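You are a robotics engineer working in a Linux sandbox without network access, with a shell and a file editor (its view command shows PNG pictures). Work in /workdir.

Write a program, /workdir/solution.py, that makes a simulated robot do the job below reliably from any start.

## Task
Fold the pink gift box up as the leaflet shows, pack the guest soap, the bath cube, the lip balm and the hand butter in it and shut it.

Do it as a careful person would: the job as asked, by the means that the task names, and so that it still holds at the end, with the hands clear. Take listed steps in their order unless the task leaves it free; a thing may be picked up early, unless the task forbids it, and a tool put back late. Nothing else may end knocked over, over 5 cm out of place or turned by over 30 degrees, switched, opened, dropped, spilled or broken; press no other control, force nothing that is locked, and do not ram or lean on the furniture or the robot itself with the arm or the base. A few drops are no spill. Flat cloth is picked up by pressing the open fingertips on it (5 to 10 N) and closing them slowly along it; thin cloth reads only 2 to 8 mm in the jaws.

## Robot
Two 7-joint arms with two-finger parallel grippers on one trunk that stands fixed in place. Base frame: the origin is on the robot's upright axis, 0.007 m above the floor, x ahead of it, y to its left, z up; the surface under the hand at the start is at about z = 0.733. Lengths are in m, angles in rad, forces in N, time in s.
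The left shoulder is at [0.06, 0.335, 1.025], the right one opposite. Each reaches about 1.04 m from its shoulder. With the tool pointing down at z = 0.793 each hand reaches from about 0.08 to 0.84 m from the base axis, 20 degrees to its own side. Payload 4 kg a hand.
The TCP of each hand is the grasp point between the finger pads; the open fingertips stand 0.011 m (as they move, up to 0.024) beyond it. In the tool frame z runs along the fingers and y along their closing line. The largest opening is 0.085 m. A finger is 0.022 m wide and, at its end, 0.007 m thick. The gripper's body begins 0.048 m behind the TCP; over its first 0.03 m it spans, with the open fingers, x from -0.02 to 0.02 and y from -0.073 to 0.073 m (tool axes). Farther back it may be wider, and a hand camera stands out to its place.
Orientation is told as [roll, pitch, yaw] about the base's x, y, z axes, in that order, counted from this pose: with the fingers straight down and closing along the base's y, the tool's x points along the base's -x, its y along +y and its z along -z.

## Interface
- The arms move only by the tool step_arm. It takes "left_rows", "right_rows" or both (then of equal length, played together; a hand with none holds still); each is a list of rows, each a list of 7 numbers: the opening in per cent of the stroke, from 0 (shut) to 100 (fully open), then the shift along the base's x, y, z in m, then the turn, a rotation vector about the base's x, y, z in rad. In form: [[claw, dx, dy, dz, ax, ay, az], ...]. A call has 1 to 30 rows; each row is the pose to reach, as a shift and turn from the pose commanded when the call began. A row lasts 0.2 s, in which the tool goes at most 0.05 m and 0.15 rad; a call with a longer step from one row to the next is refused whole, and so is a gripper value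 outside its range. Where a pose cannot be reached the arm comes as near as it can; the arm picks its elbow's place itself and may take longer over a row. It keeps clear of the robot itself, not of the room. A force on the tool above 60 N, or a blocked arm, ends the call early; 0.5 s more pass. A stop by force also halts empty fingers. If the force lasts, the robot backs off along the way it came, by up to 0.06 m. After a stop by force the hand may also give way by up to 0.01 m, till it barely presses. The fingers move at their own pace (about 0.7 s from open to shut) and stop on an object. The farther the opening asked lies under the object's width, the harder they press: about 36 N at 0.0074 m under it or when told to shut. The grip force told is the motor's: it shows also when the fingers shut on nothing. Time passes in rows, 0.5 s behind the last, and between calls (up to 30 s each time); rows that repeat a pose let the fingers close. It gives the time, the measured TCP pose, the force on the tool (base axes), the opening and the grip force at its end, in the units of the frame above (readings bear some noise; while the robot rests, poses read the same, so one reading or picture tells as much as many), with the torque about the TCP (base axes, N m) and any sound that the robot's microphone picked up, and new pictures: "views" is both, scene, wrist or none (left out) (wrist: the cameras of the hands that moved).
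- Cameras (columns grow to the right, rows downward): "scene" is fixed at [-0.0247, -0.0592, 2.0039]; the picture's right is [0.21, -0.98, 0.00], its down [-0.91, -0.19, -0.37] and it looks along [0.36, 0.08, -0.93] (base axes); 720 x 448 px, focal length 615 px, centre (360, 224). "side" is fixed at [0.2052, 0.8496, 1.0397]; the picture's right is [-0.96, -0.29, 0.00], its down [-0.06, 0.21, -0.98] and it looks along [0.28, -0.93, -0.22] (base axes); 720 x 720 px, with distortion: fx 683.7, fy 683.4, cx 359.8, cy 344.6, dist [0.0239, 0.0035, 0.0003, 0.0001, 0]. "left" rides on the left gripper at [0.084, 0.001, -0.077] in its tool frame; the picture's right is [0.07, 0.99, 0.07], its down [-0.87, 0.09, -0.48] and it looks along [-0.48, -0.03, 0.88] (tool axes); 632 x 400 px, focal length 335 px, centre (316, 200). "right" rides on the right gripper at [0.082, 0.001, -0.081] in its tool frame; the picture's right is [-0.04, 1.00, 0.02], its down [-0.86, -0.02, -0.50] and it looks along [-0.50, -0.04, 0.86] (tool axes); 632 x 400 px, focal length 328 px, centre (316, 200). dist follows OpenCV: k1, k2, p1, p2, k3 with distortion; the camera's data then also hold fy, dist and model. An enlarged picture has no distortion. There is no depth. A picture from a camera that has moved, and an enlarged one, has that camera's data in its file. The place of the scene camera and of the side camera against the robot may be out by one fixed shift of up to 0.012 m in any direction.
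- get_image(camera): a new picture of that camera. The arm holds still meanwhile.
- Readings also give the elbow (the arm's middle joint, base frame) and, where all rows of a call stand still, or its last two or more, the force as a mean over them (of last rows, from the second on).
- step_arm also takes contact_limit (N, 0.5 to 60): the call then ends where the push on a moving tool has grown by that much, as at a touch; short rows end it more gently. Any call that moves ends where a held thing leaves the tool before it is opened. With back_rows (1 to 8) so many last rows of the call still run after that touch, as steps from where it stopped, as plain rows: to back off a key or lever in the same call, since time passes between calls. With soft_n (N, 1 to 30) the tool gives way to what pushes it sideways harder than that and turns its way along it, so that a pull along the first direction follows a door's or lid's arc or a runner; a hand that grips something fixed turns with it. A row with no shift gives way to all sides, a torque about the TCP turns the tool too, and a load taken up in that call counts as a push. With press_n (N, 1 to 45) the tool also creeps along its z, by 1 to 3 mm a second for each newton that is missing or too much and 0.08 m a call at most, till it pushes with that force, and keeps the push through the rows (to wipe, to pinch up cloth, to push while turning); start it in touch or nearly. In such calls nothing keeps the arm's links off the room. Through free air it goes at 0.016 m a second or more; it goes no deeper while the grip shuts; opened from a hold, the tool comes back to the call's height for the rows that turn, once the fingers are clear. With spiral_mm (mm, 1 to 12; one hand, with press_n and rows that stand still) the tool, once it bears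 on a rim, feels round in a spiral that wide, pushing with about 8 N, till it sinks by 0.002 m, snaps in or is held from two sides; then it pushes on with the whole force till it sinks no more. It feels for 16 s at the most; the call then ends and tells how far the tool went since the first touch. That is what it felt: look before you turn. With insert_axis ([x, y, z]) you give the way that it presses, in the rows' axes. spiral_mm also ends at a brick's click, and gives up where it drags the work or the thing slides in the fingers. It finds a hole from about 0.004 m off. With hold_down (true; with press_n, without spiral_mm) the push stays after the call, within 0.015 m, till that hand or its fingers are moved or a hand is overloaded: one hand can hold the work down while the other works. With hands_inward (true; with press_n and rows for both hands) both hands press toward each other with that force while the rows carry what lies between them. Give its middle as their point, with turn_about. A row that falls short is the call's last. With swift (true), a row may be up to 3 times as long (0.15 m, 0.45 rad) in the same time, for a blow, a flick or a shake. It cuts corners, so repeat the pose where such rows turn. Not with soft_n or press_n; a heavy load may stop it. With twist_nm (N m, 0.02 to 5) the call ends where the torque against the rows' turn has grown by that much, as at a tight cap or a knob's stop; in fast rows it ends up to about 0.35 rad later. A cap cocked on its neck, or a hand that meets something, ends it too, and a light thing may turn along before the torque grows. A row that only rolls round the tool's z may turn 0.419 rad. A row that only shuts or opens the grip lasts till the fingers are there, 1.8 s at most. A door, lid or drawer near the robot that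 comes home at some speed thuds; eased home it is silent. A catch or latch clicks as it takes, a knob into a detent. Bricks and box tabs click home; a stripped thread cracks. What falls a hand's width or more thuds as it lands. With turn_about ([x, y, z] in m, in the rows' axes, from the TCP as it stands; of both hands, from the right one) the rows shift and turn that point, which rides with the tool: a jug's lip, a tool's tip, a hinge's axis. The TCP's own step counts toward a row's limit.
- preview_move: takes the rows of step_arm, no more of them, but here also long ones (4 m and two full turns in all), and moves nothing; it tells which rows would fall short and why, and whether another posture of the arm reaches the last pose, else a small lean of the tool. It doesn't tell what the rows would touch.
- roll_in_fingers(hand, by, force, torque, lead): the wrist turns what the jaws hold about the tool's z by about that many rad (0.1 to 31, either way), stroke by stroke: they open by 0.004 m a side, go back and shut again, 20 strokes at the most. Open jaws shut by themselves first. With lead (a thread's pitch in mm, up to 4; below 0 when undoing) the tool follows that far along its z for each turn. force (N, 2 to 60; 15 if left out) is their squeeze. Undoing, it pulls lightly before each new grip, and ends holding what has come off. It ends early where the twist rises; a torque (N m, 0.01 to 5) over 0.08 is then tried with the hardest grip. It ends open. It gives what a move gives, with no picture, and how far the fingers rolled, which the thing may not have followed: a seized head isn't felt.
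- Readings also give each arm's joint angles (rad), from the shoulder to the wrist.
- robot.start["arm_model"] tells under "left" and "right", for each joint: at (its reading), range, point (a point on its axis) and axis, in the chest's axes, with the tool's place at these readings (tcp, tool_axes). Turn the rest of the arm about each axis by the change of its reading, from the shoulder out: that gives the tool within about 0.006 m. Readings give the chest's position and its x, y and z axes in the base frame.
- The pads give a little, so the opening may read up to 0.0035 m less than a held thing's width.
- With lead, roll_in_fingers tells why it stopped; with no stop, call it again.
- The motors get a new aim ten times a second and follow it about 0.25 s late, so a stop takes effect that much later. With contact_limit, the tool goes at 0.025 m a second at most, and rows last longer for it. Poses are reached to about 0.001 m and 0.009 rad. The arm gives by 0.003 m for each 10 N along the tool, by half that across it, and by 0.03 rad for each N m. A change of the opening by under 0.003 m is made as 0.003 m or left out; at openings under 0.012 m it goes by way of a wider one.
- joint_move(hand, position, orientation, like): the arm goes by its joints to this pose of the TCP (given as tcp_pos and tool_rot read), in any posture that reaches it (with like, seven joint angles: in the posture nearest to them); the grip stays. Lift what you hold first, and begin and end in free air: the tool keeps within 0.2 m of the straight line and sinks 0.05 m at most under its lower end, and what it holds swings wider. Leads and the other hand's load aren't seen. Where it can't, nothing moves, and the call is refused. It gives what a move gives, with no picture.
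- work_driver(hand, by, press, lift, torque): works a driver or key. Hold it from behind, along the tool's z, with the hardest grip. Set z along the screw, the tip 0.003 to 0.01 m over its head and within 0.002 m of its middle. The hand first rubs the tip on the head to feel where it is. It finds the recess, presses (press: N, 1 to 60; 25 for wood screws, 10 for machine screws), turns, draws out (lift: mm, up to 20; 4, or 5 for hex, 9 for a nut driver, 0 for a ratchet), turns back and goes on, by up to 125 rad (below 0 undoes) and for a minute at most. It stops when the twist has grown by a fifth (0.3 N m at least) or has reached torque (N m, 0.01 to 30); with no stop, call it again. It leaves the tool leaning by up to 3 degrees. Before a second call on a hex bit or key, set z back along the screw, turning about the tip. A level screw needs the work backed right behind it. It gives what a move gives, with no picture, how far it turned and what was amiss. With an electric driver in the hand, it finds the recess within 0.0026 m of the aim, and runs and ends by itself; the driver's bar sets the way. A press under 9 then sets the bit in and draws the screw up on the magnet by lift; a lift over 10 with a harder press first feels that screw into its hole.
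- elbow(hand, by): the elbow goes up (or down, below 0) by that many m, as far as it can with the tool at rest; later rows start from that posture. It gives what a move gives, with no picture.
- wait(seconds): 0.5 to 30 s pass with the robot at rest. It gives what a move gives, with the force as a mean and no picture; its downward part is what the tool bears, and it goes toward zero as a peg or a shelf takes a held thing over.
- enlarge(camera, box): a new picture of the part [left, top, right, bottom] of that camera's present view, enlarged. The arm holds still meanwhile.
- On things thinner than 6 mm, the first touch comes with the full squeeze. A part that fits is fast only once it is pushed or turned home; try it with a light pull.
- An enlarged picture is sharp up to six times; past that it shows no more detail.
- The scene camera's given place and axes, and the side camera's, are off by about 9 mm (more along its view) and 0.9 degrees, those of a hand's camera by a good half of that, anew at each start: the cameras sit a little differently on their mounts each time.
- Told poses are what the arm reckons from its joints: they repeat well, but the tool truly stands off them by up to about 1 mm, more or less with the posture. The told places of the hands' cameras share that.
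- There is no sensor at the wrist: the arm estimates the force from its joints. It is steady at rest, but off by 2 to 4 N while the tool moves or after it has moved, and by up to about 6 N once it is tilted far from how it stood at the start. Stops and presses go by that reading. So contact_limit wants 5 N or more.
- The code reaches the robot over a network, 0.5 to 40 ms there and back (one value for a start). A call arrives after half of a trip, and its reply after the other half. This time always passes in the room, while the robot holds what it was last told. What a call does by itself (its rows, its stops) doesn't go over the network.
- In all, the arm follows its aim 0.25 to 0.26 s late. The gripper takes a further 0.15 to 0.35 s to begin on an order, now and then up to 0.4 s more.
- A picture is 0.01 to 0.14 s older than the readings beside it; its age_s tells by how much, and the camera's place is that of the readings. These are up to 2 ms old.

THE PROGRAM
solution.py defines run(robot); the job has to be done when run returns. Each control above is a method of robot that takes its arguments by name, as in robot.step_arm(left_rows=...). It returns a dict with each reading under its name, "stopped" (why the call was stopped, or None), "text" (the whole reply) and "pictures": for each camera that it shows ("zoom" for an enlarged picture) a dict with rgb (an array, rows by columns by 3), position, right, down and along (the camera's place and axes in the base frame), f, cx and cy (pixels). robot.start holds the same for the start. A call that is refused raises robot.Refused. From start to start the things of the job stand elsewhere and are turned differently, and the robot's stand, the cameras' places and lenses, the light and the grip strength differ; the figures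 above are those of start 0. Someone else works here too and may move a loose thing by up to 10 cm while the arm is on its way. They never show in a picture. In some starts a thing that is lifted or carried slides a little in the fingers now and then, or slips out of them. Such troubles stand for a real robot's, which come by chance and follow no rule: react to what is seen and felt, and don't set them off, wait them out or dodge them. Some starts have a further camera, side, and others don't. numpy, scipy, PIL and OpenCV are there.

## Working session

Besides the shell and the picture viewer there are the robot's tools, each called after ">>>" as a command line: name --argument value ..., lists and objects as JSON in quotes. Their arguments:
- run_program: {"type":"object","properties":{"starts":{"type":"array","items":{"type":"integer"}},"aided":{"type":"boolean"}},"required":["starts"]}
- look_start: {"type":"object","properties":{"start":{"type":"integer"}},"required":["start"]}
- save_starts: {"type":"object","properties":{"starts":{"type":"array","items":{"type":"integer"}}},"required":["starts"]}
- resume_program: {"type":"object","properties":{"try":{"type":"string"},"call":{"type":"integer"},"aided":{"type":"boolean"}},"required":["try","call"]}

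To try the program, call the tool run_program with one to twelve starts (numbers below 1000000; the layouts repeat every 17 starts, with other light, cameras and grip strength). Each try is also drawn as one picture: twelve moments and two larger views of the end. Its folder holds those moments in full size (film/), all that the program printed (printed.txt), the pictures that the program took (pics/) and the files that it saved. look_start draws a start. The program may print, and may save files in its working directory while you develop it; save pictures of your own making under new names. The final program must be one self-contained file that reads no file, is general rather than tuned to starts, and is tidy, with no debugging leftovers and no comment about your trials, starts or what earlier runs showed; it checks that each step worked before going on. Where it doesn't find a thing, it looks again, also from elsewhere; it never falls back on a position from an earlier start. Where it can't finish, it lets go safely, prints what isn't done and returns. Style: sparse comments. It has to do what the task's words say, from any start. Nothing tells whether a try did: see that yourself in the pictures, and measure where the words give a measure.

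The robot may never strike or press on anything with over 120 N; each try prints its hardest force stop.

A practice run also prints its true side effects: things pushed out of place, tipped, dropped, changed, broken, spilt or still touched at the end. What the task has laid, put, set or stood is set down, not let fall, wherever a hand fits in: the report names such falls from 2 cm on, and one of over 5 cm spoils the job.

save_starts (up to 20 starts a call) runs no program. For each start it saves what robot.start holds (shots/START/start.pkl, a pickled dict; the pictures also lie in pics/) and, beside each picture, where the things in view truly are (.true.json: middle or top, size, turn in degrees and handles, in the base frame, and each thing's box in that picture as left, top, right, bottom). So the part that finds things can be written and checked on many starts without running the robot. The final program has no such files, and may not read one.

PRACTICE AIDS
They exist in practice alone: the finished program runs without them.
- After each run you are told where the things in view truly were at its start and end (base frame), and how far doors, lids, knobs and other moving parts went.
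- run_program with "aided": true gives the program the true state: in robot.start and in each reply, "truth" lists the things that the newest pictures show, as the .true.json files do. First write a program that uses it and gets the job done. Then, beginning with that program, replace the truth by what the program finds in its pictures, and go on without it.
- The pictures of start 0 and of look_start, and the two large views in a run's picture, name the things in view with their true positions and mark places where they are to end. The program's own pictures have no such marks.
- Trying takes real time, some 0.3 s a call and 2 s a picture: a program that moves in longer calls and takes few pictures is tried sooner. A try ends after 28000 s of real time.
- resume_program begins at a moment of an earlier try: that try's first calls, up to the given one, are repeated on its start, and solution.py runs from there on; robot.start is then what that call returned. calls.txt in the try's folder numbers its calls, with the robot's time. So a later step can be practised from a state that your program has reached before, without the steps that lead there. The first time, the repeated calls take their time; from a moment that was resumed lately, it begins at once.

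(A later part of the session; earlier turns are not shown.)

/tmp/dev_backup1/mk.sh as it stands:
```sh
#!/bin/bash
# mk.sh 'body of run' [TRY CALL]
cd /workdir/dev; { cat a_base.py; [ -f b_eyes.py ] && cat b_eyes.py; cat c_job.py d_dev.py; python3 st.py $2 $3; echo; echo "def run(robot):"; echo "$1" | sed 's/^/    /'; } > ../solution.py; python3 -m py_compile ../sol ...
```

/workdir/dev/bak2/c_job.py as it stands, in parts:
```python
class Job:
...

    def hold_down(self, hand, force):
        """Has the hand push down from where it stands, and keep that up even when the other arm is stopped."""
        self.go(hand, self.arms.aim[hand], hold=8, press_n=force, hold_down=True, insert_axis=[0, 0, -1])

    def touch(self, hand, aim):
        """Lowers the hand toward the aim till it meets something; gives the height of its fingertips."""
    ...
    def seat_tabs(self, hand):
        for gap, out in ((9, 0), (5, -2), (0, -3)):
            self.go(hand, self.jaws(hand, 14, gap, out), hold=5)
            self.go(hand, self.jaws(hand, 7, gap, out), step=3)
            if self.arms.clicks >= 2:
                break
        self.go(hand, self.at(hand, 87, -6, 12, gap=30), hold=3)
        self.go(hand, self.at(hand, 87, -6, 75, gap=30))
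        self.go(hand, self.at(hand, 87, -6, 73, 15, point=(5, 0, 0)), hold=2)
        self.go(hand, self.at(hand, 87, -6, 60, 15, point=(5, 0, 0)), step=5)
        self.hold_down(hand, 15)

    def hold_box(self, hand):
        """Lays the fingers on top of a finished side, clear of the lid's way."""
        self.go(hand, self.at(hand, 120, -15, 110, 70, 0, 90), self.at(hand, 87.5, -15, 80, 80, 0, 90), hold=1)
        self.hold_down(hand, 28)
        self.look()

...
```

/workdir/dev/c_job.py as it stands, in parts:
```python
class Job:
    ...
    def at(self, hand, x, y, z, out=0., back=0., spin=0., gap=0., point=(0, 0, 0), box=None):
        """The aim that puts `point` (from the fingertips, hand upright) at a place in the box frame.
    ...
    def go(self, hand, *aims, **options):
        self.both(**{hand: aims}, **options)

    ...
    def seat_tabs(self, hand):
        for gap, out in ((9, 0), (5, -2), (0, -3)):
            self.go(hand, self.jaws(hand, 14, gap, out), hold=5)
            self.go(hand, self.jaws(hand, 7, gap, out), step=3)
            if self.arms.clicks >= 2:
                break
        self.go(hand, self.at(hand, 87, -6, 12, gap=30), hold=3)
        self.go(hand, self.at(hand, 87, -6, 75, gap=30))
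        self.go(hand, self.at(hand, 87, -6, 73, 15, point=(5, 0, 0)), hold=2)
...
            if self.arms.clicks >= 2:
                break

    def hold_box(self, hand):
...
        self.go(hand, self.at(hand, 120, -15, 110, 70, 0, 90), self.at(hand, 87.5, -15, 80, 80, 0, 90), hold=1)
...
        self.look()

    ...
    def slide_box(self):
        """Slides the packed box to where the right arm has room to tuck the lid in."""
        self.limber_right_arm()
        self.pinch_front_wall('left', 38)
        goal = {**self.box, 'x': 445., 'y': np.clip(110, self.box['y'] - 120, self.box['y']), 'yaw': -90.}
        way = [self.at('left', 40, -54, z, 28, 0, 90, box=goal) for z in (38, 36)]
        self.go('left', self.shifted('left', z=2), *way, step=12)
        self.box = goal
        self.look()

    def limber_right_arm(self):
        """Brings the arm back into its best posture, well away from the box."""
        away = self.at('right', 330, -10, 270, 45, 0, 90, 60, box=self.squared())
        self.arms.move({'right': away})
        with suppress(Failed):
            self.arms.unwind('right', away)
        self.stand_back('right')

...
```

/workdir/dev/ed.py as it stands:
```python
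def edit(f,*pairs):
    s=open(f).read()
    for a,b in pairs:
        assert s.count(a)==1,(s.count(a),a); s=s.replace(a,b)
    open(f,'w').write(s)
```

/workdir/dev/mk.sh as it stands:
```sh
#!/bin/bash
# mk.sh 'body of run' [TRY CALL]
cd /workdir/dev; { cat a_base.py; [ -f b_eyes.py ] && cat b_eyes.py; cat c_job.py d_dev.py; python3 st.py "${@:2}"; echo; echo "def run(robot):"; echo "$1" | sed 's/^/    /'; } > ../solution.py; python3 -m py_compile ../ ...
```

```bash
cd /workdir/dev; cat > e1.py <<'EOF'
from ed import edit
edit('c_job.py',
('''    def hold_down(self, hand, force):
        """Has the hand push down from where it stands, and keep that up even when the other arm is stopped."""
        self.go(hand, self.arms.aim[hand], hold=8, press_n=force, hold_down=True, insert_axis=[0, 0, -1])

''',''),
('''        self.go(hand, self.at(hand, 87, -6, 60, 15, point=(5, 0, 0)), step=5)
        self.hold_down(hand, 15)
''','''        for z in (52, 46):
            self.go(hand, self.at(hand, 87, -6, z, 15, point=(5, 0, 0)), step=5)
            if self.arms.clicks >= 2:
                break
'''),
('''        """Lays the fingers on top of a finished side, clear of the lid's way."""
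''','''        """Keeps the fingers pressed on top of a finished side, clear of the lid's way."""
'''),
('''        self.hold_down(hand, 28)
''','''        self.go(hand, self.arms.aim[hand], hold=8, press_n=28, hold_down=True, insert_axis=[0, 0, -1])
'''),
('''        """Slides the packed box to where the right arm has room to tuck the lid in."""
''','''        """Slides the packed box to where the right arm has room to tuck the lid in."""
        self.limber_right_arm()
'''))
EOF
python3 e1.py; rm e1.py; grep -n "hold_down\|limber_right_arm" c_job.py; ./mk.sh 'Dev(robot).run()'
```

```text
97:                    self.limber_right_arm()
449:        self.go(hand, self.arms.aim[hand], hold=8, press_n=28, hold_down=True, insert_axis=[0, 0, -1])
674:        self.limber_right_arm()
682:    def limber_right_arm(self):
757:        self.limber_right_arm()
```

>>> run_program --starts '[330,331,332,333,334,335,336,343,346]' --aided true

```text
start 330: the program ran to its end; ended at 696 s after 467 calls; force stops 0; side effects: gift cube was dropped, not set down; bath cube was let fall 7 cm into its place; picture: runs/056_start330/film.png
truly, at the start (base frame, m): pink gift box middle [0.441, 0.19, 0.735], turned -94.0 degrees; guest soap middle [0.48, -0.123, 0.747], turned 8.0 degrees; pink gift box inside top [0.445, 0.189, 0.736], turned -94.0 degrees; bath cube middle [0.388, -0.188, 0.748], turned -92.0 degrees; lip balm middle [0.388, -0.123, 0.747], turned -86.0 degrees; hand butter middle [0.479, -0.184, 0.749], turned -86.0 degrees; gift tray middle [0.434, -0.153, 0.74], turned -86.0 degrees; pink gift box front wall middle [0.358, 0.195, 0.735], turned to 0.0 degrees (shut 90.0, open 0.0); pink gift box back wall middle [0.524, 0.184,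 0.735], turned to -0.0 degrees (shut 90.0, open 0.0); pink gift box right outer wall middle [0.433, 0.07, 0.735], turned to -0.0 degrees (shut 90.0, open 0.0); pink gift box right front ear middle [0.353, 0.084, 0.735], turned to -0.0 degrees (shut 90.0, open 0.0); pink gift box right inner wall middle [0.43, 0.006, 0.735], turned to 0.0 degrees (shut 90.0, open 0.0); pink gift box right back ear middle [0.515, 0.074, 0.735], turned to 0.0 degrees (shut 90.0, open 0.0); pink gift box left outer wall middle [0.448, 0.309, 0.735], turned to -0.0 degrees (shut 90.0, open 0.0); pink gift box right wall top middle [0.431, 0.037, 0.735], turned to 0.0 degrees (shut 90.0, open 0.0); pink gift box left front ear middle [0.366, 0.305, 0.735], turned to -0.0 degrees (shut 90.0, open 0.0)
truly, at the end (base frame, m): pink gift box middle [0.447, 0.109, 0.735], turned -90.0 degrees; guest soap middle [0.469, 0.075, 0.746], turned 90.0 degrees; pink gift box inside top [0.451, 0.109, 0.736], turned -90.0 degrees; bath cube middle [0.423, 0.068, 0.747], turned 7.0 degrees; lip balm middle [0.428, 0.146, 0.745], turned -9.0 degrees; hand butter middle [0.469, 0.146, 0.747], turned -9.0 degrees; pink gift box right wall top middle [0.447, 0.021, 0.793], turned to 87.6 degrees (shut 90.0, open 0.0); pink gift box left wall top middle [0.446, 0.197, 0.793], turned to 81.5 degrees (shut 90.0, open 0.0); pink gift box right outer wall middle [0.447, 0.018, 0.764], turned to 89.5 degrees (shut 90.0, open 0.0); pink gift box left outer wall middle [0.446, 0.2, 0.764], turned to 89.6 degrees (shut 90.0, open 0.0); pink gift box right front ear middle [0.416, 0.021, 0.763], turned to 89.5 degrees (shut 90.0, open 0.0); pink gift box right inner wall middle [0.447, 0.025, 0.765], turned to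 91.7 degrees (shut 90.0, open 0.0); pink gift box left inner wall middle [0.446, 0.193, 0.765], turned to 97.7 degrees (shut 90.0, open 0.0); pink gift box left front ear middle [0.416, 0.197, 0.763], turned to 89.5 degrees (shut 90.0, open 0.0); pink gift box right lid wing middle [0.448, 0.031, 0.77], turned to 93.3 degrees (shut 90.0, open 0.0); gift tray middle [0.434, -0.153, 0.74], turned -86.0 degrees
truly, parts that move: pink gift box front wall turns from 90 (shut) to 0 (open) degrees: 0 at the start, 0 to 147.1 on the way, 89.2 at the end; pink gift box back wall turns from 90 (shut) to 0 (open) degrees: -0 at the start, -0 to 153 on the way, 91.2 at the end; pink gift box right outer wall turns from 90 (shut) to 0 (open) degrees: -0 at the start, -0 to 90.5 on the way, 89.5 at the end; pink gift box right front ear turns from 90 (shut) to 0 (open) degrees: -0 at the start, -29.1 to 159 on the way, 89.5 at the end; pink gift box right inner wall turns from 90 (shut) to 0 (open) degrees: 0 at the start, 0 to 108.9 on the way, 91.7 at the end; pink gift box right back ear turns from 90 (shut) to 0 (open) degrees: 0 at the start, -47.3 to 156.8 on the way, 89.5 at the end; pink gift box left outer wall turns from 90 (shut) to 0 (open) degrees: -0 at the start, -0.1 to 90.5 on the way, 89.6 at the end; pink gift box right wall top turns from 90 (shut) to 0 (open) degrees: 0 at the start, -0.1 to 98 on the way, 87.6 at the end
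446.4 FAILED ['put'] an arm was stopped: stopped in row 3 (right hand): the held thing left the tool; the commanded pose is now the
The box is folded, packed and shut.

start 331: the program ran to its end; ended at 711 s after 466 calls; force stops 0; side effects: none; picture: runs/056_start331/film.png
truly, at the start (base frame, m): pink gift box middle [0.416, 0.238, 0.751], turned -68.0 degrees; guest soap middle [0.511, -0.062, 0.763], turned 7.0 degrees; pink gift box inside top [0.42, 0.24, 0.752], turned -68.0 degrees; bath cube middle [0.419, -0.13, 0.765], turned -93.0 degrees; lip balm middle [0.42, -0.061, 0.762], turned -87.0 degrees; hand butter middle [0.51, -0.127, 0.764], turned -87.0 degrees; pink gift box left lid wing middle [0.531, 0.394, 0.751], turned to 0.0 degrees (shut 90.0, open 0.0); pink gift box lid middle [0.568, 0.3, 0.751], turned to -0.0 degrees (shut 90.0, open 0.0); pink gift box left back ear middle [0.45, 0.372, 0.751], turned to 0.0 degrees (shut 90.0, open 0.0); pink gift box back wall middle [0.493, 0.27, 0.751], turned to -0.0 degrees (shut 90.0, open 0.0); pink gift box tuck flap middle [0.64, 0.33, 0.751], turned to -0.0 degrees (shut 90.0, open 0.0); pink gift box left outer wall middle [0.371, 0.349, 0.751], turned to -0.0 degrees (shut 90.0, open 0.0); pink gift box right lid wing middle [0.607, 0.207, 0.751], turned to 0.0 degrees (shut 90.0, open 0.0); gift tray middle [0.465, -0.093, 0.755], turned -87.0 degrees; pink gift box left wall top middle [0.359, 0.379, 0.751], turned to 0.0 degrees (shut 90.0, open 0.0); pink gift box right back ear middle [0.534, 0.166, 0.751], turned to 0.0 degrees (shut 90.0, open 0.0)
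truly, at the end (base frame, m): pink gift box middle [0.447, 0.124, 0.751], turned -89.0 degrees; guest soap middle [0.47, 0.091, 0.762], turned 90.0 degrees; pink gift box inside top [0.451, 0.124, 0.752], turned -89.0 degrees; bath cube middle [0.426, 0.088, 0.764], turned -1.0 degrees; lip balm middle [0.429, 0.161, 0.761], turned -2.0 degrees; hand butter middle [0.472, 0.161, 0.763], turned -1.0 degrees; pink gift box left wall top middle [0.446, 0.212, 0.809], turned to 93.0 degrees (shut 90.0, open 0.0); pink gift box right wall top middle [0.448, 0.036, 0.809], turned to 91.5 degrees (shut 90.0, open 0.0); gift tray middle [0.465, -0.093, 0.755], turned -87.0 degrees; pink gift box left outer wall middle [0.446, 0.215, 0.78], turned to 89.5 degrees (shut 90.0, open 0.0); pink gift box right outer wall middle [0.448, 0.033, 0.78], turned to 89.5 degrees (shut 90.0, open 0.0); pink gift box left front ear middle [0.416, 0.211, 0.779], turned to 89.5 degrees (shut 90.0, open 0.0); pink gift box left inner wall middle [0.447, 0.208, 0.78], turned to 86.3 degrees (shut 90.0, open 0.0); pink gift box left lid wing middle [0.447, 0.201, 0.786], turned to 95.8 degrees (shut 90.0, open 0.0); pink gift box right front ear middle [0.418, 0.036, 0.779], turned to 89.5 degrees (shut 90.0, open 0.0); pink gift box right inner wall middle [0.448, 0.04, 0.78], turned to 87.8 degrees (shut 90.0, open 0.0)
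truly, parts that move: pink gift box left lid wing turns from 90 (shut) to 0 (open) degrees: 0 at the start, 0 to 161.9 on the way, 95.8 at the end; pink gift box lid turns from 90 (shut) to 0 (open) degrees: -0 at the start, -1.8 to 91.4 on the way, 91.3 at the end; pink gift box left back ear turns from 90 (shut) to 0 (open) degrees: 0 at the start, -23 to 155.1 on the way, 89.5 at the end; pink gift box back wall turns from 90 (shut) to 0 (open) degrees: -0 at the start, -0 to 147.3 on the way, 91.1 at the end; pink gift box tuck flap turns from 90 (shut) to 0 (open) degrees: -0 at the start, -0 to 121.7 on the way, 88.2 at the end; pink gift box left outer wall turns from 90 (shut) to 0 (open) degrees: -0 at the start, -0.1 to 90.4 on the way, 89.5 at the end; pink gift box right lid wing turns from 90 (shut) to 0 (open) degrees: 0 at the start, -14 to 162.6 on the way, 93.2 at the end; pink gift box left wall top turns from 90 (shut) to 0 (open) degrees: 0 at the start, 0 to 98.9 on the way, 93 at the end
The box is folded, packed and shut.

start 332: the program ran to its end; ended at 730 s after 475 calls; force stops 0; side effects: none; picture: runs/056_start332/film.png
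truly, at the start (base frame, m): pink gift box middle [0.396, 0.293, 0.744], turned -102.0 degrees; guest soap middle [0.421, -0.048, 0.756], turned -2.0 degrees; pink gift box inside top [0.4, 0.292, 0.745], turned -102.0 degrees; bath cube middle [0.321, -0.1, 0.758], turned -102.0 degrees; lip balm middle [0.333, -0.033, 0.755], turned -96.0 degrees; hand butter middle [0.41, -0.111, 0.757], turned -96.0 degrees; gift tray middle [0.372, -0.071, 0.749], turned -96.0 degrees; pink gift box left outer wall middle [0.421, 0.41, 0.744], turned to -0.0 degrees (shut 90.0, open 0.0); pink gift box back wall middle [0.478, 0.276, 0.744], turned to -0.0 degrees (shut 90.0, open 0.0); pink gift box left back ear middle [0.499, 0.385, 0.744], turned to 0.0 degrees (shut 90.0, open 0.0); pink gift box left wall top middle [0.427, 0.442, 0.744], turned to 0.0 degrees (shut 90.0, open 0.0); pink gift box right lid wing middle [0.537, 0.16, 0.744], turned to 0.0 degrees (shut 90.0, open 0.0); pink gift box front wall middle [0.315, 0.31, 0.744], turned to 0.0 degrees (shut 90.0, open 0.0); pink gift box left front ear middle [0.339, 0.418, 0.744], turned to -0.0 degrees (shut 90.0, open 0.0); pink gift box right inner wall middle [0.358, 0.112, 0.744], turned to 0.0 degrees (shut 90.0, open 0.0); pink gift box left inner wall middle [0.434, 0.473, 0.744], turned to 0.0 degrees (shut 90.0, open 0.0)
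truly, at the end (base frame, m): pink gift box middle [0.448, 0.153, 0.744], turned -89.0 degrees; guest soap middle [0.47, 0.121, 0.755], turned 90.0 degrees; pink gift box inside top [0.452, 0.154, 0.745], turned -89.0 degrees; bath cube middle [0.428, 0.117, 0.757], turned 0.0 degrees; lip balm middle [0.428, 0.19, 0.754], turned -7.0 degrees; hand butter middle [0.471, 0.191, 0.756], turned -7.0 degrees; pink gift box left wall top middle [0.446, 0.241, 0.803], turned to 81.5 degrees (shut 90.0, open 0.0); pink gift box right wall top middle [0.449, 0.066, 0.802], turned to 89.9 degrees (shut 90.0, open 0.0); pink gift box left outer wall middle [0.446, 0.244, 0.773], turned to 89.6 degrees (shut 90.0, open 0.0); pink gift box right outer wall middle [0.449, 0.062, 0.773], turned to 89.5 degrees (shut 90.0, open 0.0); pink gift box left inner wall middle [0.446, 0.237, 0.775], turned to 97.7 degrees (shut 90.0, open 0.0); pink gift box left front ear middle [0.415, 0.241, 0.772], turned to 89.5 degrees (shut 90.0, open 0.0); pink gift box right front ear middle [0.418, 0.065, 0.772], turned to 89.5 degrees (shut 90.0, open 0.0); pink gift box right inner wall middle [0.449, 0.07, 0.774], turned to 89.4 degrees (shut 90.0, open 0.0); pink gift box right lid wing middle [0.45, 0.076, 0.779], turned to 95.0 degrees (shut 90.0, open 0.0); pink gift box left lid wing middle [0.447, 0.231, 0.779], turned to 95.1 degrees (shut 90.0, open 0.0)
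truly, parts that move: pink gift box left outer wall turns from 90 (shut) to 0 (open) degrees: -0 at the start, -0.1 to 90.4 on the way, 89.6 at the end; pink gift box back wall turns from 90 (shut) to 0 (open) degrees: -0 at the start, -0 to 155.2 on the way, 91 at the end; pink gift box left back ear turns from 90 (shut) to 0 (open) degrees: 0 at the start, -53.8 to 156 on the way, 89.5 at the end; pink gift box left wall top turns from 90 (shut) to 0 (open) degrees: 0 at the start, 0 to 98.1 on the way, 81.5 at the end; pink gift box right lid wing turns from 90 (shut) to 0 (open) degrees: 0 at the start, -22.6 to 163.4 on the way, 95 at the end; pink gift box front wall turns from 90 (shut) to 0 (open) degrees: 0 at the start, 0 to 147.6 on the way, 89.4 at the end; pink gift box left front ear turns from 90 (shut) to 0 (open) degrees: -0 at the start, -30.4 to 159.8 on the way, 89.5 at the end; pink gift box right inner wall turns from 90 (shut) to 0 (open) degrees: 0 at the start, 0 to 109.7 on the way, 89.4 at the end
The box is folded, packed and shut.

start 333: the program ran to its end; ended at 698 s after 467 calls; force stops 0; side effects: none; picture: runs/056_start333/film.png
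truly, at the start (base frame, m): pink gift box middle [0.375, 0.281, 0.738], turned -109.0 degrees; guest soap middle [0.453, -0.014, 0.751], turned 18.0 degrees; pink gift box inside top [0.378, 0.28, 0.74], turned -109.0 degrees; bath cube middle [0.371, -0.101, 0.752], turned -82.0 degrees; lip balm middle [0.359, -0.03, 0.749], turned -76.0 degrees; hand butter middle [0.464, -0.08, 0.75], turned -76.0 degrees; pink gift box left lid wing middle [0.563, 0.324, 0.738], turned to 0.0 degrees (shut 90.0, open 0.0); pink gift box left back ear middle [0.487, 0.36, 0.738], turned to 0.0 degrees (shut 90.0, open 0.0); pink gift box lid middle [0.53, 0.229, 0.738], turned to -0.0 degrees (shut 90.0, open 0.0); pink gift box back wall middle [0.453, 0.255, 0.738], turned to -0.0 degrees (shut 90.0, open 0.0); pink gift box tuck flap middle [0.604, 0.204, 0.738], turned to -0.0 degrees (shut 90.0, open 0.0); pink gift box left outer wall middle [0.413, 0.395, 0.738], turned to -0.0 degrees (shut 90.0, open 0.0); gift tray middle [0.412, -0.054, 0.743], turned -76.0 degrees; pink gift box left wall top middle [0.423, 0.426, 0.738], turned to 0.0 degrees (shut 90.0, open 0.0); leaflet middle [0.792, 0.216, 0.87], turned -80.0 degrees; pink gift box left inner wall middle [0.433, 0.456, 0.738], turned to 0.0 degrees (shut 90.0, open 0.0)
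truly, at the end (base frame, m): pink gift box middle [0.448, 0.147, 0.738], turned -89.0 degrees; guest soap middle [0.471, 0.113, 0.75], turned 90.0 degrees; pink gift box inside top [0.452, 0.147, 0.74], turned -89.0 degrees; bath cube middle [0.427, 0.111, 0.751], turned -1.0 degrees; lip balm middle [0.428, 0.184, 0.748], turned 11.0 degrees; hand butter middle [0.469, 0.185, 0.75], turned 12.0 degrees; pink gift box right wall top middle [0.45, 0.059, 0.796], turned to 90.4 degrees (shut 90.0, open 0.0); pink gift box left wall top middle [0.446, 0.235, 0.796], turned to 93.6 degrees (shut 90.0, open 0.0); gift tray middle [0.412, -0.054, 0.743], turned -76.0 degrees; pink gift box right outer wall middle [0.45, 0.056, 0.768], turned to 89.5 degrees (shut 90.0, open 0.0); pink gift box left outer wall middle [0.446, 0.238, 0.768], turned to 89.5 degrees (shut 90.0, open 0.0); pink gift box right front ear middle [0.419, 0.059, 0.766], turned to 89.5 degrees (shut 90.0, open 0.0); pink gift box right inner wall middle [0.45, 0.063, 0.768], turned to 88.9 degrees (shut 90.0, open 0.0); pink gift box right lid wing middle [0.45, 0.069, 0.773], turned to 94.2 degrees (shut 90.0, open 0.0); pink gift box left front ear middle [0.415, 0.234, 0.766], turned to 89.5 degrees (shut 90.0, open 0.0); pink gift box left inner wall middle [0.446, 0.231, 0.767], turned to 85.7 degrees (shut 90.0, open 0.0)
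truly, parts that move: pink gift box left lid wing turns from 90 (shut) to 0 (open) degrees: 0 at the start, 0 to 161 on the way, 95.5 at the end; pink gift box left back ear turns from 90 (shut) to 0 (open) degrees: 0 at the start, -32 to 153.7 on the way, 89.5 at the end; pink gift box lid turns from 90 (shut) to 0 (open) degrees: -0 at the start, -1.7 to 91.4 on the way, 91.4 at the end; pink gift box back wall turns from 90 (shut) to 0 (open) degrees: -0 at the start, -0 to 150.1 on the way, 91.1 at the end; pink gift box tuck flap turns from 90 (shut) to 0 (open) degrees: -0 at the start, -0 to 119.9 on the way, 88.2 at the end; pink gift box left outer wall turns from 90 (shut) to 0 (open) degrees: -0 at the start, -0.1 to 90.4 on the way, 89.5 at the end; pink gift box left wall top turns from 90 (shut) to 0 (open) degrees: 0 at the start, 0 to 98.2 on the way, 93.6 at the end; pink gift box left inner wall turns from 90 (shut) to 0 (open) degrees: 0 at the start, 0 to 108.8 on the way, 85.7 at the end
The box is folded, packed and shut.

start 334: the program ran to its end; ended at 718 s after 457 calls; force stops 0; side effects: none; picture: runs/056_start334/film.png
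truly, at the start (base frame, m): pink gift box middle [0.363, 0.053, 0.746], turned -114.0 degrees; guest soap middle [0.418, -0.242, 0.758], turned 14.0 degrees; pink gift box inside top [0.367, 0.052, 0.748], turned -114.0 degrees; bath cube middle [0.334, -0.319, 0.76], turned -86.0 degrees; lip balm middle [0.327, -0.251, 0.757], turned -80.0 degrees; hand butter middle [0.424, -0.306, 0.758], turned -80.0 degrees; pink gift box right back ear middle [0.392, -0.082, 0.746], turned to 0.0 degrees (shut 90.0, open 0.0); pink gift box right outer wall middle [0.314, -0.056, 0.746], turned to -0.0 degrees (shut 90.0, open 0.0); pink gift box back wall middle [0.439, 0.019, 0.746], turned to -0.0 degrees (shut 90.0, open 0.0); pink gift box right wall top middle [0.301, -0.086, 0.746], turned to 0.0 degrees (shut 90.0, open 0.0); pink gift box right inner wall middle [0.288, -0.115, 0.746], turned to 0.0 degrees (shut 90.0, open 0.0); pink gift box right lid wing middle [0.473, -0.106, 0.746], turned to 0.0 degrees (shut 90.0, open 0.0); pink gift box right front ear middle [0.243, -0.015, 0.746], turned to -0.0 degrees (shut 90.0, open 0.0); pink gift box lid middle [0.513, -0.014, 0.746], turned to -0.0 degrees (shut 90.0, open 0.0); pink gift box front wall middle [0.288, 0.087, 0.746], turned to 0.0 degrees (shut 90.0, open 0.0); gift tray middle [0.375, -0.277, 0.75], turned -80.0 degrees
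truly, at the end (base frame, m): pink gift box middle [0.446, 0.066, 0.746], turned -89.0 degrees; guest soap middle [0.47, 0.034, 0.757], turned 89.0 degrees; pink gift box inside top [0.45, 0.066, 0.748], turned -89.0 degrees; bath cube middle [0.425, 0.031, 0.76], turned -1.0 degrees; lip balm middle [0.428, 0.104, 0.756], turned -3.0 degrees; hand butter middle [0.471, 0.103, 0.758], turned -4.0 degrees; pink gift box left wall top middle [0.445, 0.154, 0.804], turned to 92.9 degrees (shut 90.0, open 0.0); pink gift box right wall top middle [0.447, -0.022, 0.804], turned to 92.7 degrees (shut 90.0, open 0.0); pink gift box left outer wall middle [0.445, 0.157, 0.775], turned to 89.5 degrees (shut 90.0, open 0.0); pink gift box right outer wall middle [0.447, -0.025, 0.775], turned to 89.5 degrees (shut 90.0, open 0.0); pink gift box left front ear middle [0.414, 0.153, 0.774], turned to 89.5 degrees (shut 90.0, open 0.0); pink gift box left inner wall middle [0.445, 0.15, 0.775], turned to 86.4 degrees (shut 90.0, open 0.0); pink gift box left lid wing middle [0.446, 0.143, 0.781], turned to 96.1 degrees (shut 90.0, open 0.0); pink gift box right front ear middle [0.416, -0.022, 0.774], turned to 89.5 degrees (shut 90.0, open 0.0); pink gift box right inner wall middle [0.447, -0.018, 0.775], turned to 86.6 degrees (shut 90.0, open 0.0); pink gift box left back ear middle [0.475, 0.154, 0.773], turned to 89.5 degrees (shut 90.0, open 0.0)
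truly, parts that move: pink gift box right back ear turns from 90 (shut) to 0 (open) degrees: 0 at the start, -31.6 to 155 on the way, 89.5 at the end; pink gift box right outer wall turns from 90 (shut) to 0 (open) degrees: -0 at the start, -0 to 90.5 on the way, 89.5 at the end; pink gift box back wall turns from 90 (shut) to 0 (open) degrees: -0 at the start, -0 to 149.9 on the way, 91.1 at the end; pink gift box right wall top turns from 90 (shut) to 0 (open) degrees: 0 at the start, 0 to 98.5 on the way, 92.7 at the end; pink gift box right inner wall turns from 90 (shut) to 0 (open) degrees: 0 at the start, 0 to 108.3 on the way, 86.6 at the end; pink gift box right lid wing turns from 90 (shut) to 0 (open) degrees: 0 at the start, -12.4 to 164.3 on the way, 95.4 at the end; pink gift box right front ear turns from 90 (shut) to 0 (open) degrees: -0 at the start, -27.5 to 158.8 on the way, 89.5 at the end; pink gift box lid turns from 90 (shut) to 0 (open) degrees: -0 at the start, -1.2 to 91.4 on the way, 91.3 at the end
The box is folded, packed and shut.

start 335: the program ran to its end; ended at 824 s after 588 calls; force stops 0; side effects: none; picture: runs/056_start335/film.png
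truly, at the start (base frame, m): pink gift box middle [0.413, 0.28, 0.743], turned -69.0 degrees; guest soap middle [0.505, -0.035, 0.756], turned 12.0 degrees; pink gift box inside top [0.416, 0.281, 0.744], turned -69.0 degrees; bath cube middle [0.416, -0.112, 0.757], turned -88.0 degrees; lip balm middle [0.411, -0.042, 0.755], turned -82.0 degrees; hand butter middle [0.509, -0.1, 0.757], turned -82.0 degrees; pink gift box back wall middle [0.491, 0.309, 0.743], turned to -0.0 degrees (shut 90.0, open 0.0); pink gift box right back ear middle [0.528, 0.204, 0.743], turned to 0.0 degrees (shut 90.0, open 0.0); gift tray middle [0.46, -0.07, 0.748], turned -82.0 degrees; pink gift box right outer wall middle [0.455, 0.167, 0.743], turned to -0.0 degrees (shut 90.0, open 0.0); pink gift box lid middle [0.567, 0.337, 0.743], turned to -0.0 degrees (shut 90.0, open 0.0); pink gift box right wall top middle [0.466, 0.137, 0.743], turned to 0.0 degrees (shut 90.0, open 0.0); pink gift box right lid wing middle [0.603, 0.243, 0.743], turned to 0.0 degrees (shut 90.0, open 0.0); pink gift box front wall middle [0.335, 0.251, 0.743], turned to 0.0 degrees (shut 90.0, open 0.0); pink gift box left back ear middle [0.45, 0.412, 0.743], turned to 0.0 degrees (shut 90.0, open 0.0); pink gift box right front ear middle [0.375, 0.147, 0.743], turned to -0.0 degrees (shut 90.0, open 0.0)
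truly, at the end (base frame, m): pink gift box middle [0.447, 0.133, 0.743], turned -90.0 degrees; guest soap middle [0.469, 0.098, 0.755], turned 89.0 degrees; pink gift box inside top [0.451, 0.133, 0.744], turned -90.0 degrees; bath cube middle [0.425, 0.096, 0.756], turned -1.0 degrees; lip balm middle [0.427, 0.17, 0.754], turned 6.0 degrees; hand butter middle [0.47, 0.17, 0.756], turned 5.0 degrees; pink gift box right lid wing middle [0.501, 0.033, 0.854], turned to -1.3 degrees (shut 90.0, open 0.0); pink gift box left lid wing middle [0.5, 0.234, 0.854], turned to 0.1 degrees (shut 90.0, open 0.0); pink gift box right wall top middle [0.447, 0.045, 0.801], turned to 85.5 degrees (shut 90.0, open 0.0); pink gift box left wall top middle [0.447, 0.221, 0.801], turned to 92.9 degrees (shut 90.0, open 0.0); pink gift box right outer wall middle [0.447, 0.042, 0.772], turned to 89.5 degrees (shut 90.0, open 0.0); pink gift box left outer wall middle [0.447, 0.224, 0.772], turned to 89.5 degrees (shut 90.0, open 0.0); pink gift box right inner wall middle [0.447, 0.049, 0.773], turned to 93.7 degrees (shut 90.0, open 0.0); pink gift box tuck flap middle [0.474, 0.133, 0.913], turned to 72.3 degrees (shut 90.0, open 0.0); pink gift box right front ear middle [0.417, 0.045, 0.771], turned to 89.5 degrees (shut 90.0, open 0.0); pink gift box left inner wall middle [0.447, 0.217, 0.772], turned to 86.4 degrees (shut 90.0, open 0.0)
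truly, parts that move: pink gift box back wall turns from 90 (shut) to 0 (open) degrees: -0 at the start, -0 to 149.8 on the way, 89.9 at the end; pink gift box right back ear turns from 90 (shut) to 0 (open) degrees: 0 at the start, -30.4 to 154 on the way, 89.5 at the end; pink gift box right outer wall turns from 90 (shut) to 0 (open) degrees: -0 at the start, -0 to 90.4 on the way, 89.5 at the end; pink gift box lid turns from 90 (shut) to 0 (open) degrees: -0 at the start, -0.2 to 7.7 on the way, 1.4 at the end; pink gift box right wall top turns from 90 (shut) to 0 (open) degrees: 0 at the start, 0 to 98 on the way, 85.5 at the end; pink gift box right lid wing turns from 90 (shut) to 0 (open) degrees: 0 at the start, -12.4 to 0.1 on the way, -1.3 at the end; pink gift box front wall turns from 90 (shut) to 0 (open) degrees: 0 at the start, 0 to 145.8 on the way, 89.7 at the end; pink gift box left back ear turns from 90 (shut) to 0 (open) degrees: 0 at the start, -30.4 to 155.2 on the way, 89.5 at the end
416.9 FAILED ['hover'] an arm was stopped: stopped in row 8 (right hand): the held thing left the tool; the commanded pose is now the
457.2 FAILED ['hover'] an arm was stopped: stopped in row 15 (right hand): the held thing left the tool; the commanded pose is now th
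545.2 FAILED ['hover'] an arm was stopped: stopped in row 4 (right hand): the held thing left the tool; the commanded pose is now the
714.7 FAILED ['shut', 'attempt', 'fold_tuck_flap'] the tuck flap does not stay folded
766.9 FAILED ['shut', 'attempt', 'fold_tuck_flap'] the tuck flap does not stay folded
818.3 FAILED ['shut', 'attempt', 'fold_tuck_flap'] the tuck flap does not stay folded
Not done: shutting the box (the tuck flap does not stay folded).

start 336: the program ran to its end; ended at 680 s after 454 calls; force stops 0; side effects: none; picture: runs/056_start336/film.png
truly, at the start (base frame, m): pink gift box middle [0.422, 0.133, 0.746], turned -91.0 degrees; guest soap middle [0.498, -0.161, 0.758], turned 14.0 degrees; pink gift box inside top [0.426, 0.133, 0.748], turned -91.0 degrees; bath cube middle [0.424, -0.238, 0.759], turned 98.0 degrees; lip balm middle [0.403, -0.172, 0.757], turned -80.0 degrees; hand butter middle [0.504, -0.222, 0.759], turned -80.0 degrees; pink gift box back wall middle [0.505, 0.131, 0.746], turned to -0.0 degrees (shut 90.0, open 0.0); pink gift box right outer wall middle [0.419, 0.013, 0.746], turned to -0.0 degrees (shut 90.0, open 0.0); pink gift box right back ear middle [0.501, 0.02, 0.746], turned to 0.0 degrees (shut 90.0, open 0.0); pink gift box front wall middle [0.339, 0.135, 0.746], turned to 0.0 degrees (shut 90.0, open 0.0); pink gift box right wall top middle [0.418, -0.02, 0.746], turned to 0.0 degrees (shut 90.0, open 0.0); pink gift box right front ear middle [0.338, 0.023, 0.746], turned to -0.0 degrees (shut 90.0, open 0.0); pink gift box lid middle [0.586, 0.129, 0.746], turned to -0.0 degrees (shut 90.0, open 0.0); pink gift box right inner wall middle [0.417, -0.051, 0.746],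 turned to 0.0 degrees (shut 90.0, open 0.0); pink gift box right lid wing middle [0.584, 0.028, 0.746], turned to 0.0 degrees (shut 90.0, open 0.0); pink gift box left back ear middle [0.506, 0.242, 0.746], turned to 0.0 degrees (shut 90.0, open 0.0)
truly, at the end (base frame, m): pink gift box middle [0.445, 0.108, 0.746], turned -89.0 degrees; guest soap middle [0.47, 0.076, 0.757], turned 89.0 degrees; pink gift box inside top [0.449, 0.108, 0.748], turned -89.0 degrees; bath cube middle [0.426, 0.073, 0.758], turned 180.0 degrees; lip balm middle [0.428, 0.146, 0.756], turned -2.0 degrees; hand butter middle [0.47, 0.145, 0.758], turned 2.0 degrees; pink gift box right wall top middle [0.447, 0.02, 0.804], turned to 93.1 degrees (shut 90.0, open 0.0); pink gift box left wall top middle [0.444, 0.196, 0.804], turned to 92.9 degrees (shut 90.0, open 0.0); pink gift box right outer wall middle [0.447, 0.017, 0.776], turned to 89.5 degrees (shut 90.0, open 0.0); pink gift box left outer wall middle [0.444, 0.199, 0.776], turned to 89.5 degrees (shut 90.0, open 0.0); pink gift box right front ear middle [0.416, 0.02, 0.774], turned to 89.5 degrees (shut 90.0, open 0.0); pink gift box right inner wall middle [0.447, 0.024, 0.775], turned to 86.2 degrees (shut 90.0, open 0.0); pink gift box left front ear middle [0.414, 0.195, 0.774], turned to 89.5 degrees (shut 90.0, open 0.0); pink gift box right lid wing middle [0.447, 0.03, 0.781], turned to 95.6 degrees (shut 90.0, open 0.0); pink gift box left inner wall middle [0.444, 0.192, 0.775], turned to 86.4 degrees (shut 90.0, open 0.0); pink gift box left lid wing middle [0.445, 0.185, 0.781], turned to 95.4 degrees (shut 90.0, open 0.0)
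truly, parts that move: pink gift box back wall turns from 90 (shut) to 0 (open) degrees: -0 at the start, -0 to 147.9 on the way, 91.1 at the end; pink gift box right outer wall turns from 90 (shut) to 0 (open) degrees: -0 at the start, -0 to 90.5 on the way, 89.5 at the end; pink gift box right back ear turns from 90 (shut) to 0 (open) degrees: 0 at the start, -25.7 to 155.6 on the way, 89.5 at the end; pink gift box front wall turns from 90 (shut) to 0 (open) degrees: 0 at the start, 0 to 146.5 on the way, 89.3 at the end; pink gift box right wall top turns from 90 (shut) to 0 (open) degrees: 0 at the start, 0 to 98.2 on the way, 93.1 at the end; pink gift box right front ear turns from 90 (shut) to 0 (open) degrees: -0 at the start, -27.9 to 157.8 on the way, 89.5 at the end; pink gift box lid turns from 90 (shut) to 0 (open) degrees: -0 at the start, -1.6 to 91.4 on the way, 91.3 at the end; pink gift box right inner wall turns from 90 (shut) to 0 (open) degrees: 0 at the start, 0 to 108.4 on the way, 86.2 at the end
The box is folded, packed and shut.

start 343: the program ran to its end; ended at 702 s after 460 calls; force stops 0; side effects: none; picture: runs/056_start343/film.png
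truly, at the start (base frame, m): pink gift box middle [0.373, 0.164, 0.744], turned -39.0 degrees; guest soap middle [0.397, -0.187, 0.757], turned -8.0 degrees; pink gift box inside top [0.376, 0.167, 0.746], turned -39.0 degrees; bath cube middle [0.281, -0.23, 0.758], turned -108.0 degrees; lip balm middle [0.302, -0.161, 0.756], turned -102.0 degrees; hand butter middle [0.378, -0.253, 0.758], turned -102.0 degrees; pink gift box right outer wall middle [0.467, 0.088, 0.744], turned to -0.0 degrees (shut 90.0, open 0.0); pink gift box right wall top middle [0.492, 0.068, 0.744], turned to 0.0 degrees (shut 90.0, open 0.0); gift tray middle [0.34, -0.206, 0.749], turned -102.0 degrees; pink gift box right back ear middle [0.511, 0.158, 0.744], turned to 0.0 degrees (shut 90.0, open 0.0); pink gift box right front ear middle [0.408, 0.031, 0.744], turned to -0.0 degrees (shut 90.0, open 0.0); pink gift box right inner wall middle [0.517, 0.048, 0.744], turned to 0.0 degrees (shut 90.0, open 0.0); pink gift box back wall middle [0.426, 0.229, 0.744], turned to -0.0 degrees (shut 90.0, open 0.0); pink gift box front wall middle [0.321, 0.1, 0.744], turned to 0.0 degrees (shut 90.0, open 0.0); pink gift box right lid wing middle [0.555, 0.229, 0.744], turned to 0.0 degrees (shut 90.0, open 0.0); pink gift box lid middle [0.477, 0.292, 0.744], turned to -0.0 degrees (shut 90.0, open 0.0)
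truly, at the end (base frame, m): pink gift box middle [0.446, 0.108, 0.744], turned -89.0 degrees; guest soap middle [0.471, 0.075, 0.756], turned 90.0 degrees; pink gift box inside top [0.45, 0.108, 0.746], turned -89.0 degrees; bath cube middle [0.426, 0.07, 0.757], turned 0.0 degrees; lip balm middle [0.428, 0.145, 0.755], turned -14.0 degrees; hand butter middle [0.471, 0.147, 0.756], turned -21.0 degrees; pink gift box right wall top middle [0.448, 0.02, 0.803], turned to 89.2 degrees (shut 90.0, open 0.0); pink gift box left wall top middle [0.445, 0.196, 0.802], turned to 92.9 degrees (shut 90.0, open 0.0); pink gift box right outer wall middle [0.448, 0.017, 0.774], turned to 89.5 degrees (shut 90.0, open 0.0); pink gift box left outer wall middle [0.445, 0.199, 0.774], turned to 89.5 degrees (shut 90.0, open 0.0); pink gift box right front ear middle [0.418, 0.02, 0.772], turned to 89.5 degrees (shut 90.0, open 0.0); pink gift box right lid wing middle [0.449, 0.028, 0.779], turned to 90.0 degrees (shut 90.0, open 0.0); pink gift box right inner wall middle [0.448, 0.024, 0.774], turned to 90.1 degrees (shut 90.0, open 0.0); pink gift box left front ear middle [0.414, 0.195, 0.772], turned to 89.5 degrees (shut 90.0, open 0.0); pink gift box left inner wall middle [0.445, 0.192, 0.774], turned to 86.4 degrees (shut 90.0, open 0.0); pink gift box left lid wing middle [0.446, 0.186, 0.779], turned to 94.2 degrees (shut 90.0, open 0.0)
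truly, parts that move: pink gift box right outer wall turns from 90 (shut) to 0 (open) degrees: -0 at the start, -0 to 90.4 on the way, 89.5 at the end; pink gift box right wall top turns from 90 (shut) to 0 (open) degrees: 0 at the start, 0 to 97.5 on the way, 89.2 at the end; pink gift box right back ear turns from 90 (shut) to 0 (open) degrees: 0 at the start, -28.8 to 156.3 on the way, 89.5 at the end; pink gift box right front ear turns from 90 (shut) to 0 (open) degrees: -0 at the start, -27.9 to 157.3 on the way, 89.5 at the end; pink gift box right inner wall turns from 90 (shut) to 0 (open) degrees: 0 at the start, 0 to 101 on the way, 90.1 at the end; pink gift box back wall turns from 90 (shut) to 0 (open) degrees: -0 at the start, -0 to 149 on the way, 91.1 at the end; pink gift box front wall turns from 90 (shut) to 0 (open) degrees: 0 at the start, 0 to 146.5 on the way, 89.3 at the end; pink gift box right lid wing turns from 90 (shut) to 0 (open) degrees: 0 at the start, -13.3 to 161.5 on the way, 90 at the end
The box is folded, packed and shut.

start 346: the program ran to its end; ended at 737 s after 481 calls; force stops 0; side effects: none; picture: runs/056_start346/film.png
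truly, at the start (base frame, m): pink gift box middle [0.412, 0.363, 0.749], turned -58.0 degrees; guest soap middle [0.44, -0.006, 0.762], turned 6.0 degrees; pink gift box inside top [0.415, 0.365, 0.751], turned -58.0 degrees; bath cube middle [0.345, -0.067, 0.764], turned -94.0 degrees; lip balm middle [0.347, -0.004, 0.761], turned -88.0 degrees; hand butter middle [0.437, -0.066, 0.763], turned -88.0 degrees; pink gift box left lid wing middle [0.498, 0.536, 0.749], turned to 0.0 degrees (shut 90.0, open 0.0); pink gift box tuck flap middle [0.617, 0.492, 0.749], turned to -0.0 degrees (shut 90.0, open 0.0); pink gift box lid middle [0.551, 0.45, 0.749], turned to -0.0 degrees (shut 90.0, open 0.0); pink gift box left back ear middle [0.422, 0.5, 0.749], turned to 0.0 degrees (shut 90.0, open 0.0); pink gift box back wall middle [0.482, 0.407, 0.749], turned to -0.0 degrees (shut 90.0, open 0.0); pink gift box right lid wing middle [0.605, 0.365, 0.749], turned to 0.0 degrees (shut 90.0, open 0.0); gift tray middle [0.392, -0.034, 0.754], turned -88.0 degrees; pink gift box right back ear middle [0.54, 0.312, 0.749], turned to 0.0 degrees (shut 90.0, open 0.0); pink gift box left outer wall middle [0.348, 0.465, 0.749], turned to -0.0 degrees (shut 90.0, open 0.0); pink gift box left wall top middle [0.331, 0.492, 0.749], turned to 0.0 degrees (shut 90.0, open 0.0)
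truly, at the end (base frame, m): pink gift box middle [0.447, 0.19, 0.749], turned -88.0 degrees; guest soap middle [0.468, 0.156, 0.76], turned 91.0 degrees; pink gift box inside top [0.451, 0.19, 0.751], turned -88.0 degrees; bath cube middle [0.425, 0.153, 0.762], turned 1.0 degrees; lip balm middle [0.427, 0.226, 0.76], turned -9.0 degrees; hand butter middle [0.465, 0.227, 0.762], turned -7.0 degrees; pink gift box left wall top middle [0.443, 0.278, 0.807], turned to 92.6 degrees (shut 90.0, open 0.0); pink gift box right wall top middle [0.45, 0.102, 0.808], turned to 83.8 degrees (shut 90.0, open 0.0); pink gift box left outer wall middle [0.443, 0.281, 0.778], turned to 89.5 degrees (shut 90.0, open 0.0); gift tray middle [0.392, -0.034, 0.754], turned -88.0 degrees; pink gift box right outer wall middle [0.45, 0.099, 0.778], turned to 89.5 degrees (shut 90.0, open 0.0); pink gift box left front ear middle [0.413, 0.276, 0.777], turned to 89.5 degrees (shut 90.0, open 0.0); pink gift box left inner wall middle [0.444, 0.274, 0.778], turned to 86.7 degrees (shut 90.0, open 0.0); pink gift box left lid wing middle [0.445, 0.267, 0.784], turned to 98.1 degrees (shut 90.0, open 0.0); pink gift box right inner wall middle [0.45, 0.106, 0.779], turned to 95.4 degrees (shut 90.0, open 0.0); pink gift box right front ear middle [0.419, 0.101, 0.777], turned to 89.5 degrees (shut 90.0, open 0.0)
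truly, parts that move: pink gift box left lid wing turns from 90 (shut) to 0 (open) degrees: 0 at the start, 0 to 166 on the way, 98.1 at the end; pink gift box tuck flap turns from 90 (shut) to 0 (open) degrees: -0 at the start, -0 to 122.8 on the way, 88.2 at the end; pink gift box lid turns from 90 (shut) to 0 (open) degrees: -0 at the start, -1.9 to 91.5 on the way, 91.4 at the end; pink gift box left back ear turns from 90 (shut) to 0 (open) degrees: 0 at the start, -23.9 to 153.7 on the way, 89.5 at the end; pink gift box back wall turns from 90 (shut) to 0 (open) degrees: -0 at the start, -0 to 147.5 on the way, 91 at the end; pink gift box right lid wing turns from 90 (shut) to 0 (open) degrees: 0 at the start, -13.5 to 162.2 on the way, 94.6 at the end; pink gift box right back ear turns from 90 (shut) to 0 (open) degrees: 0 at the start, -23.9 to 154.5 on the way, 89.5 at the end; pink gift box left outer wall turns from 90 (shut) to 0 (open) degrees: -0 at the start, -0.1 to 90.5 on the way, 89.5 at the end
The box is folded, packed and shut.
```

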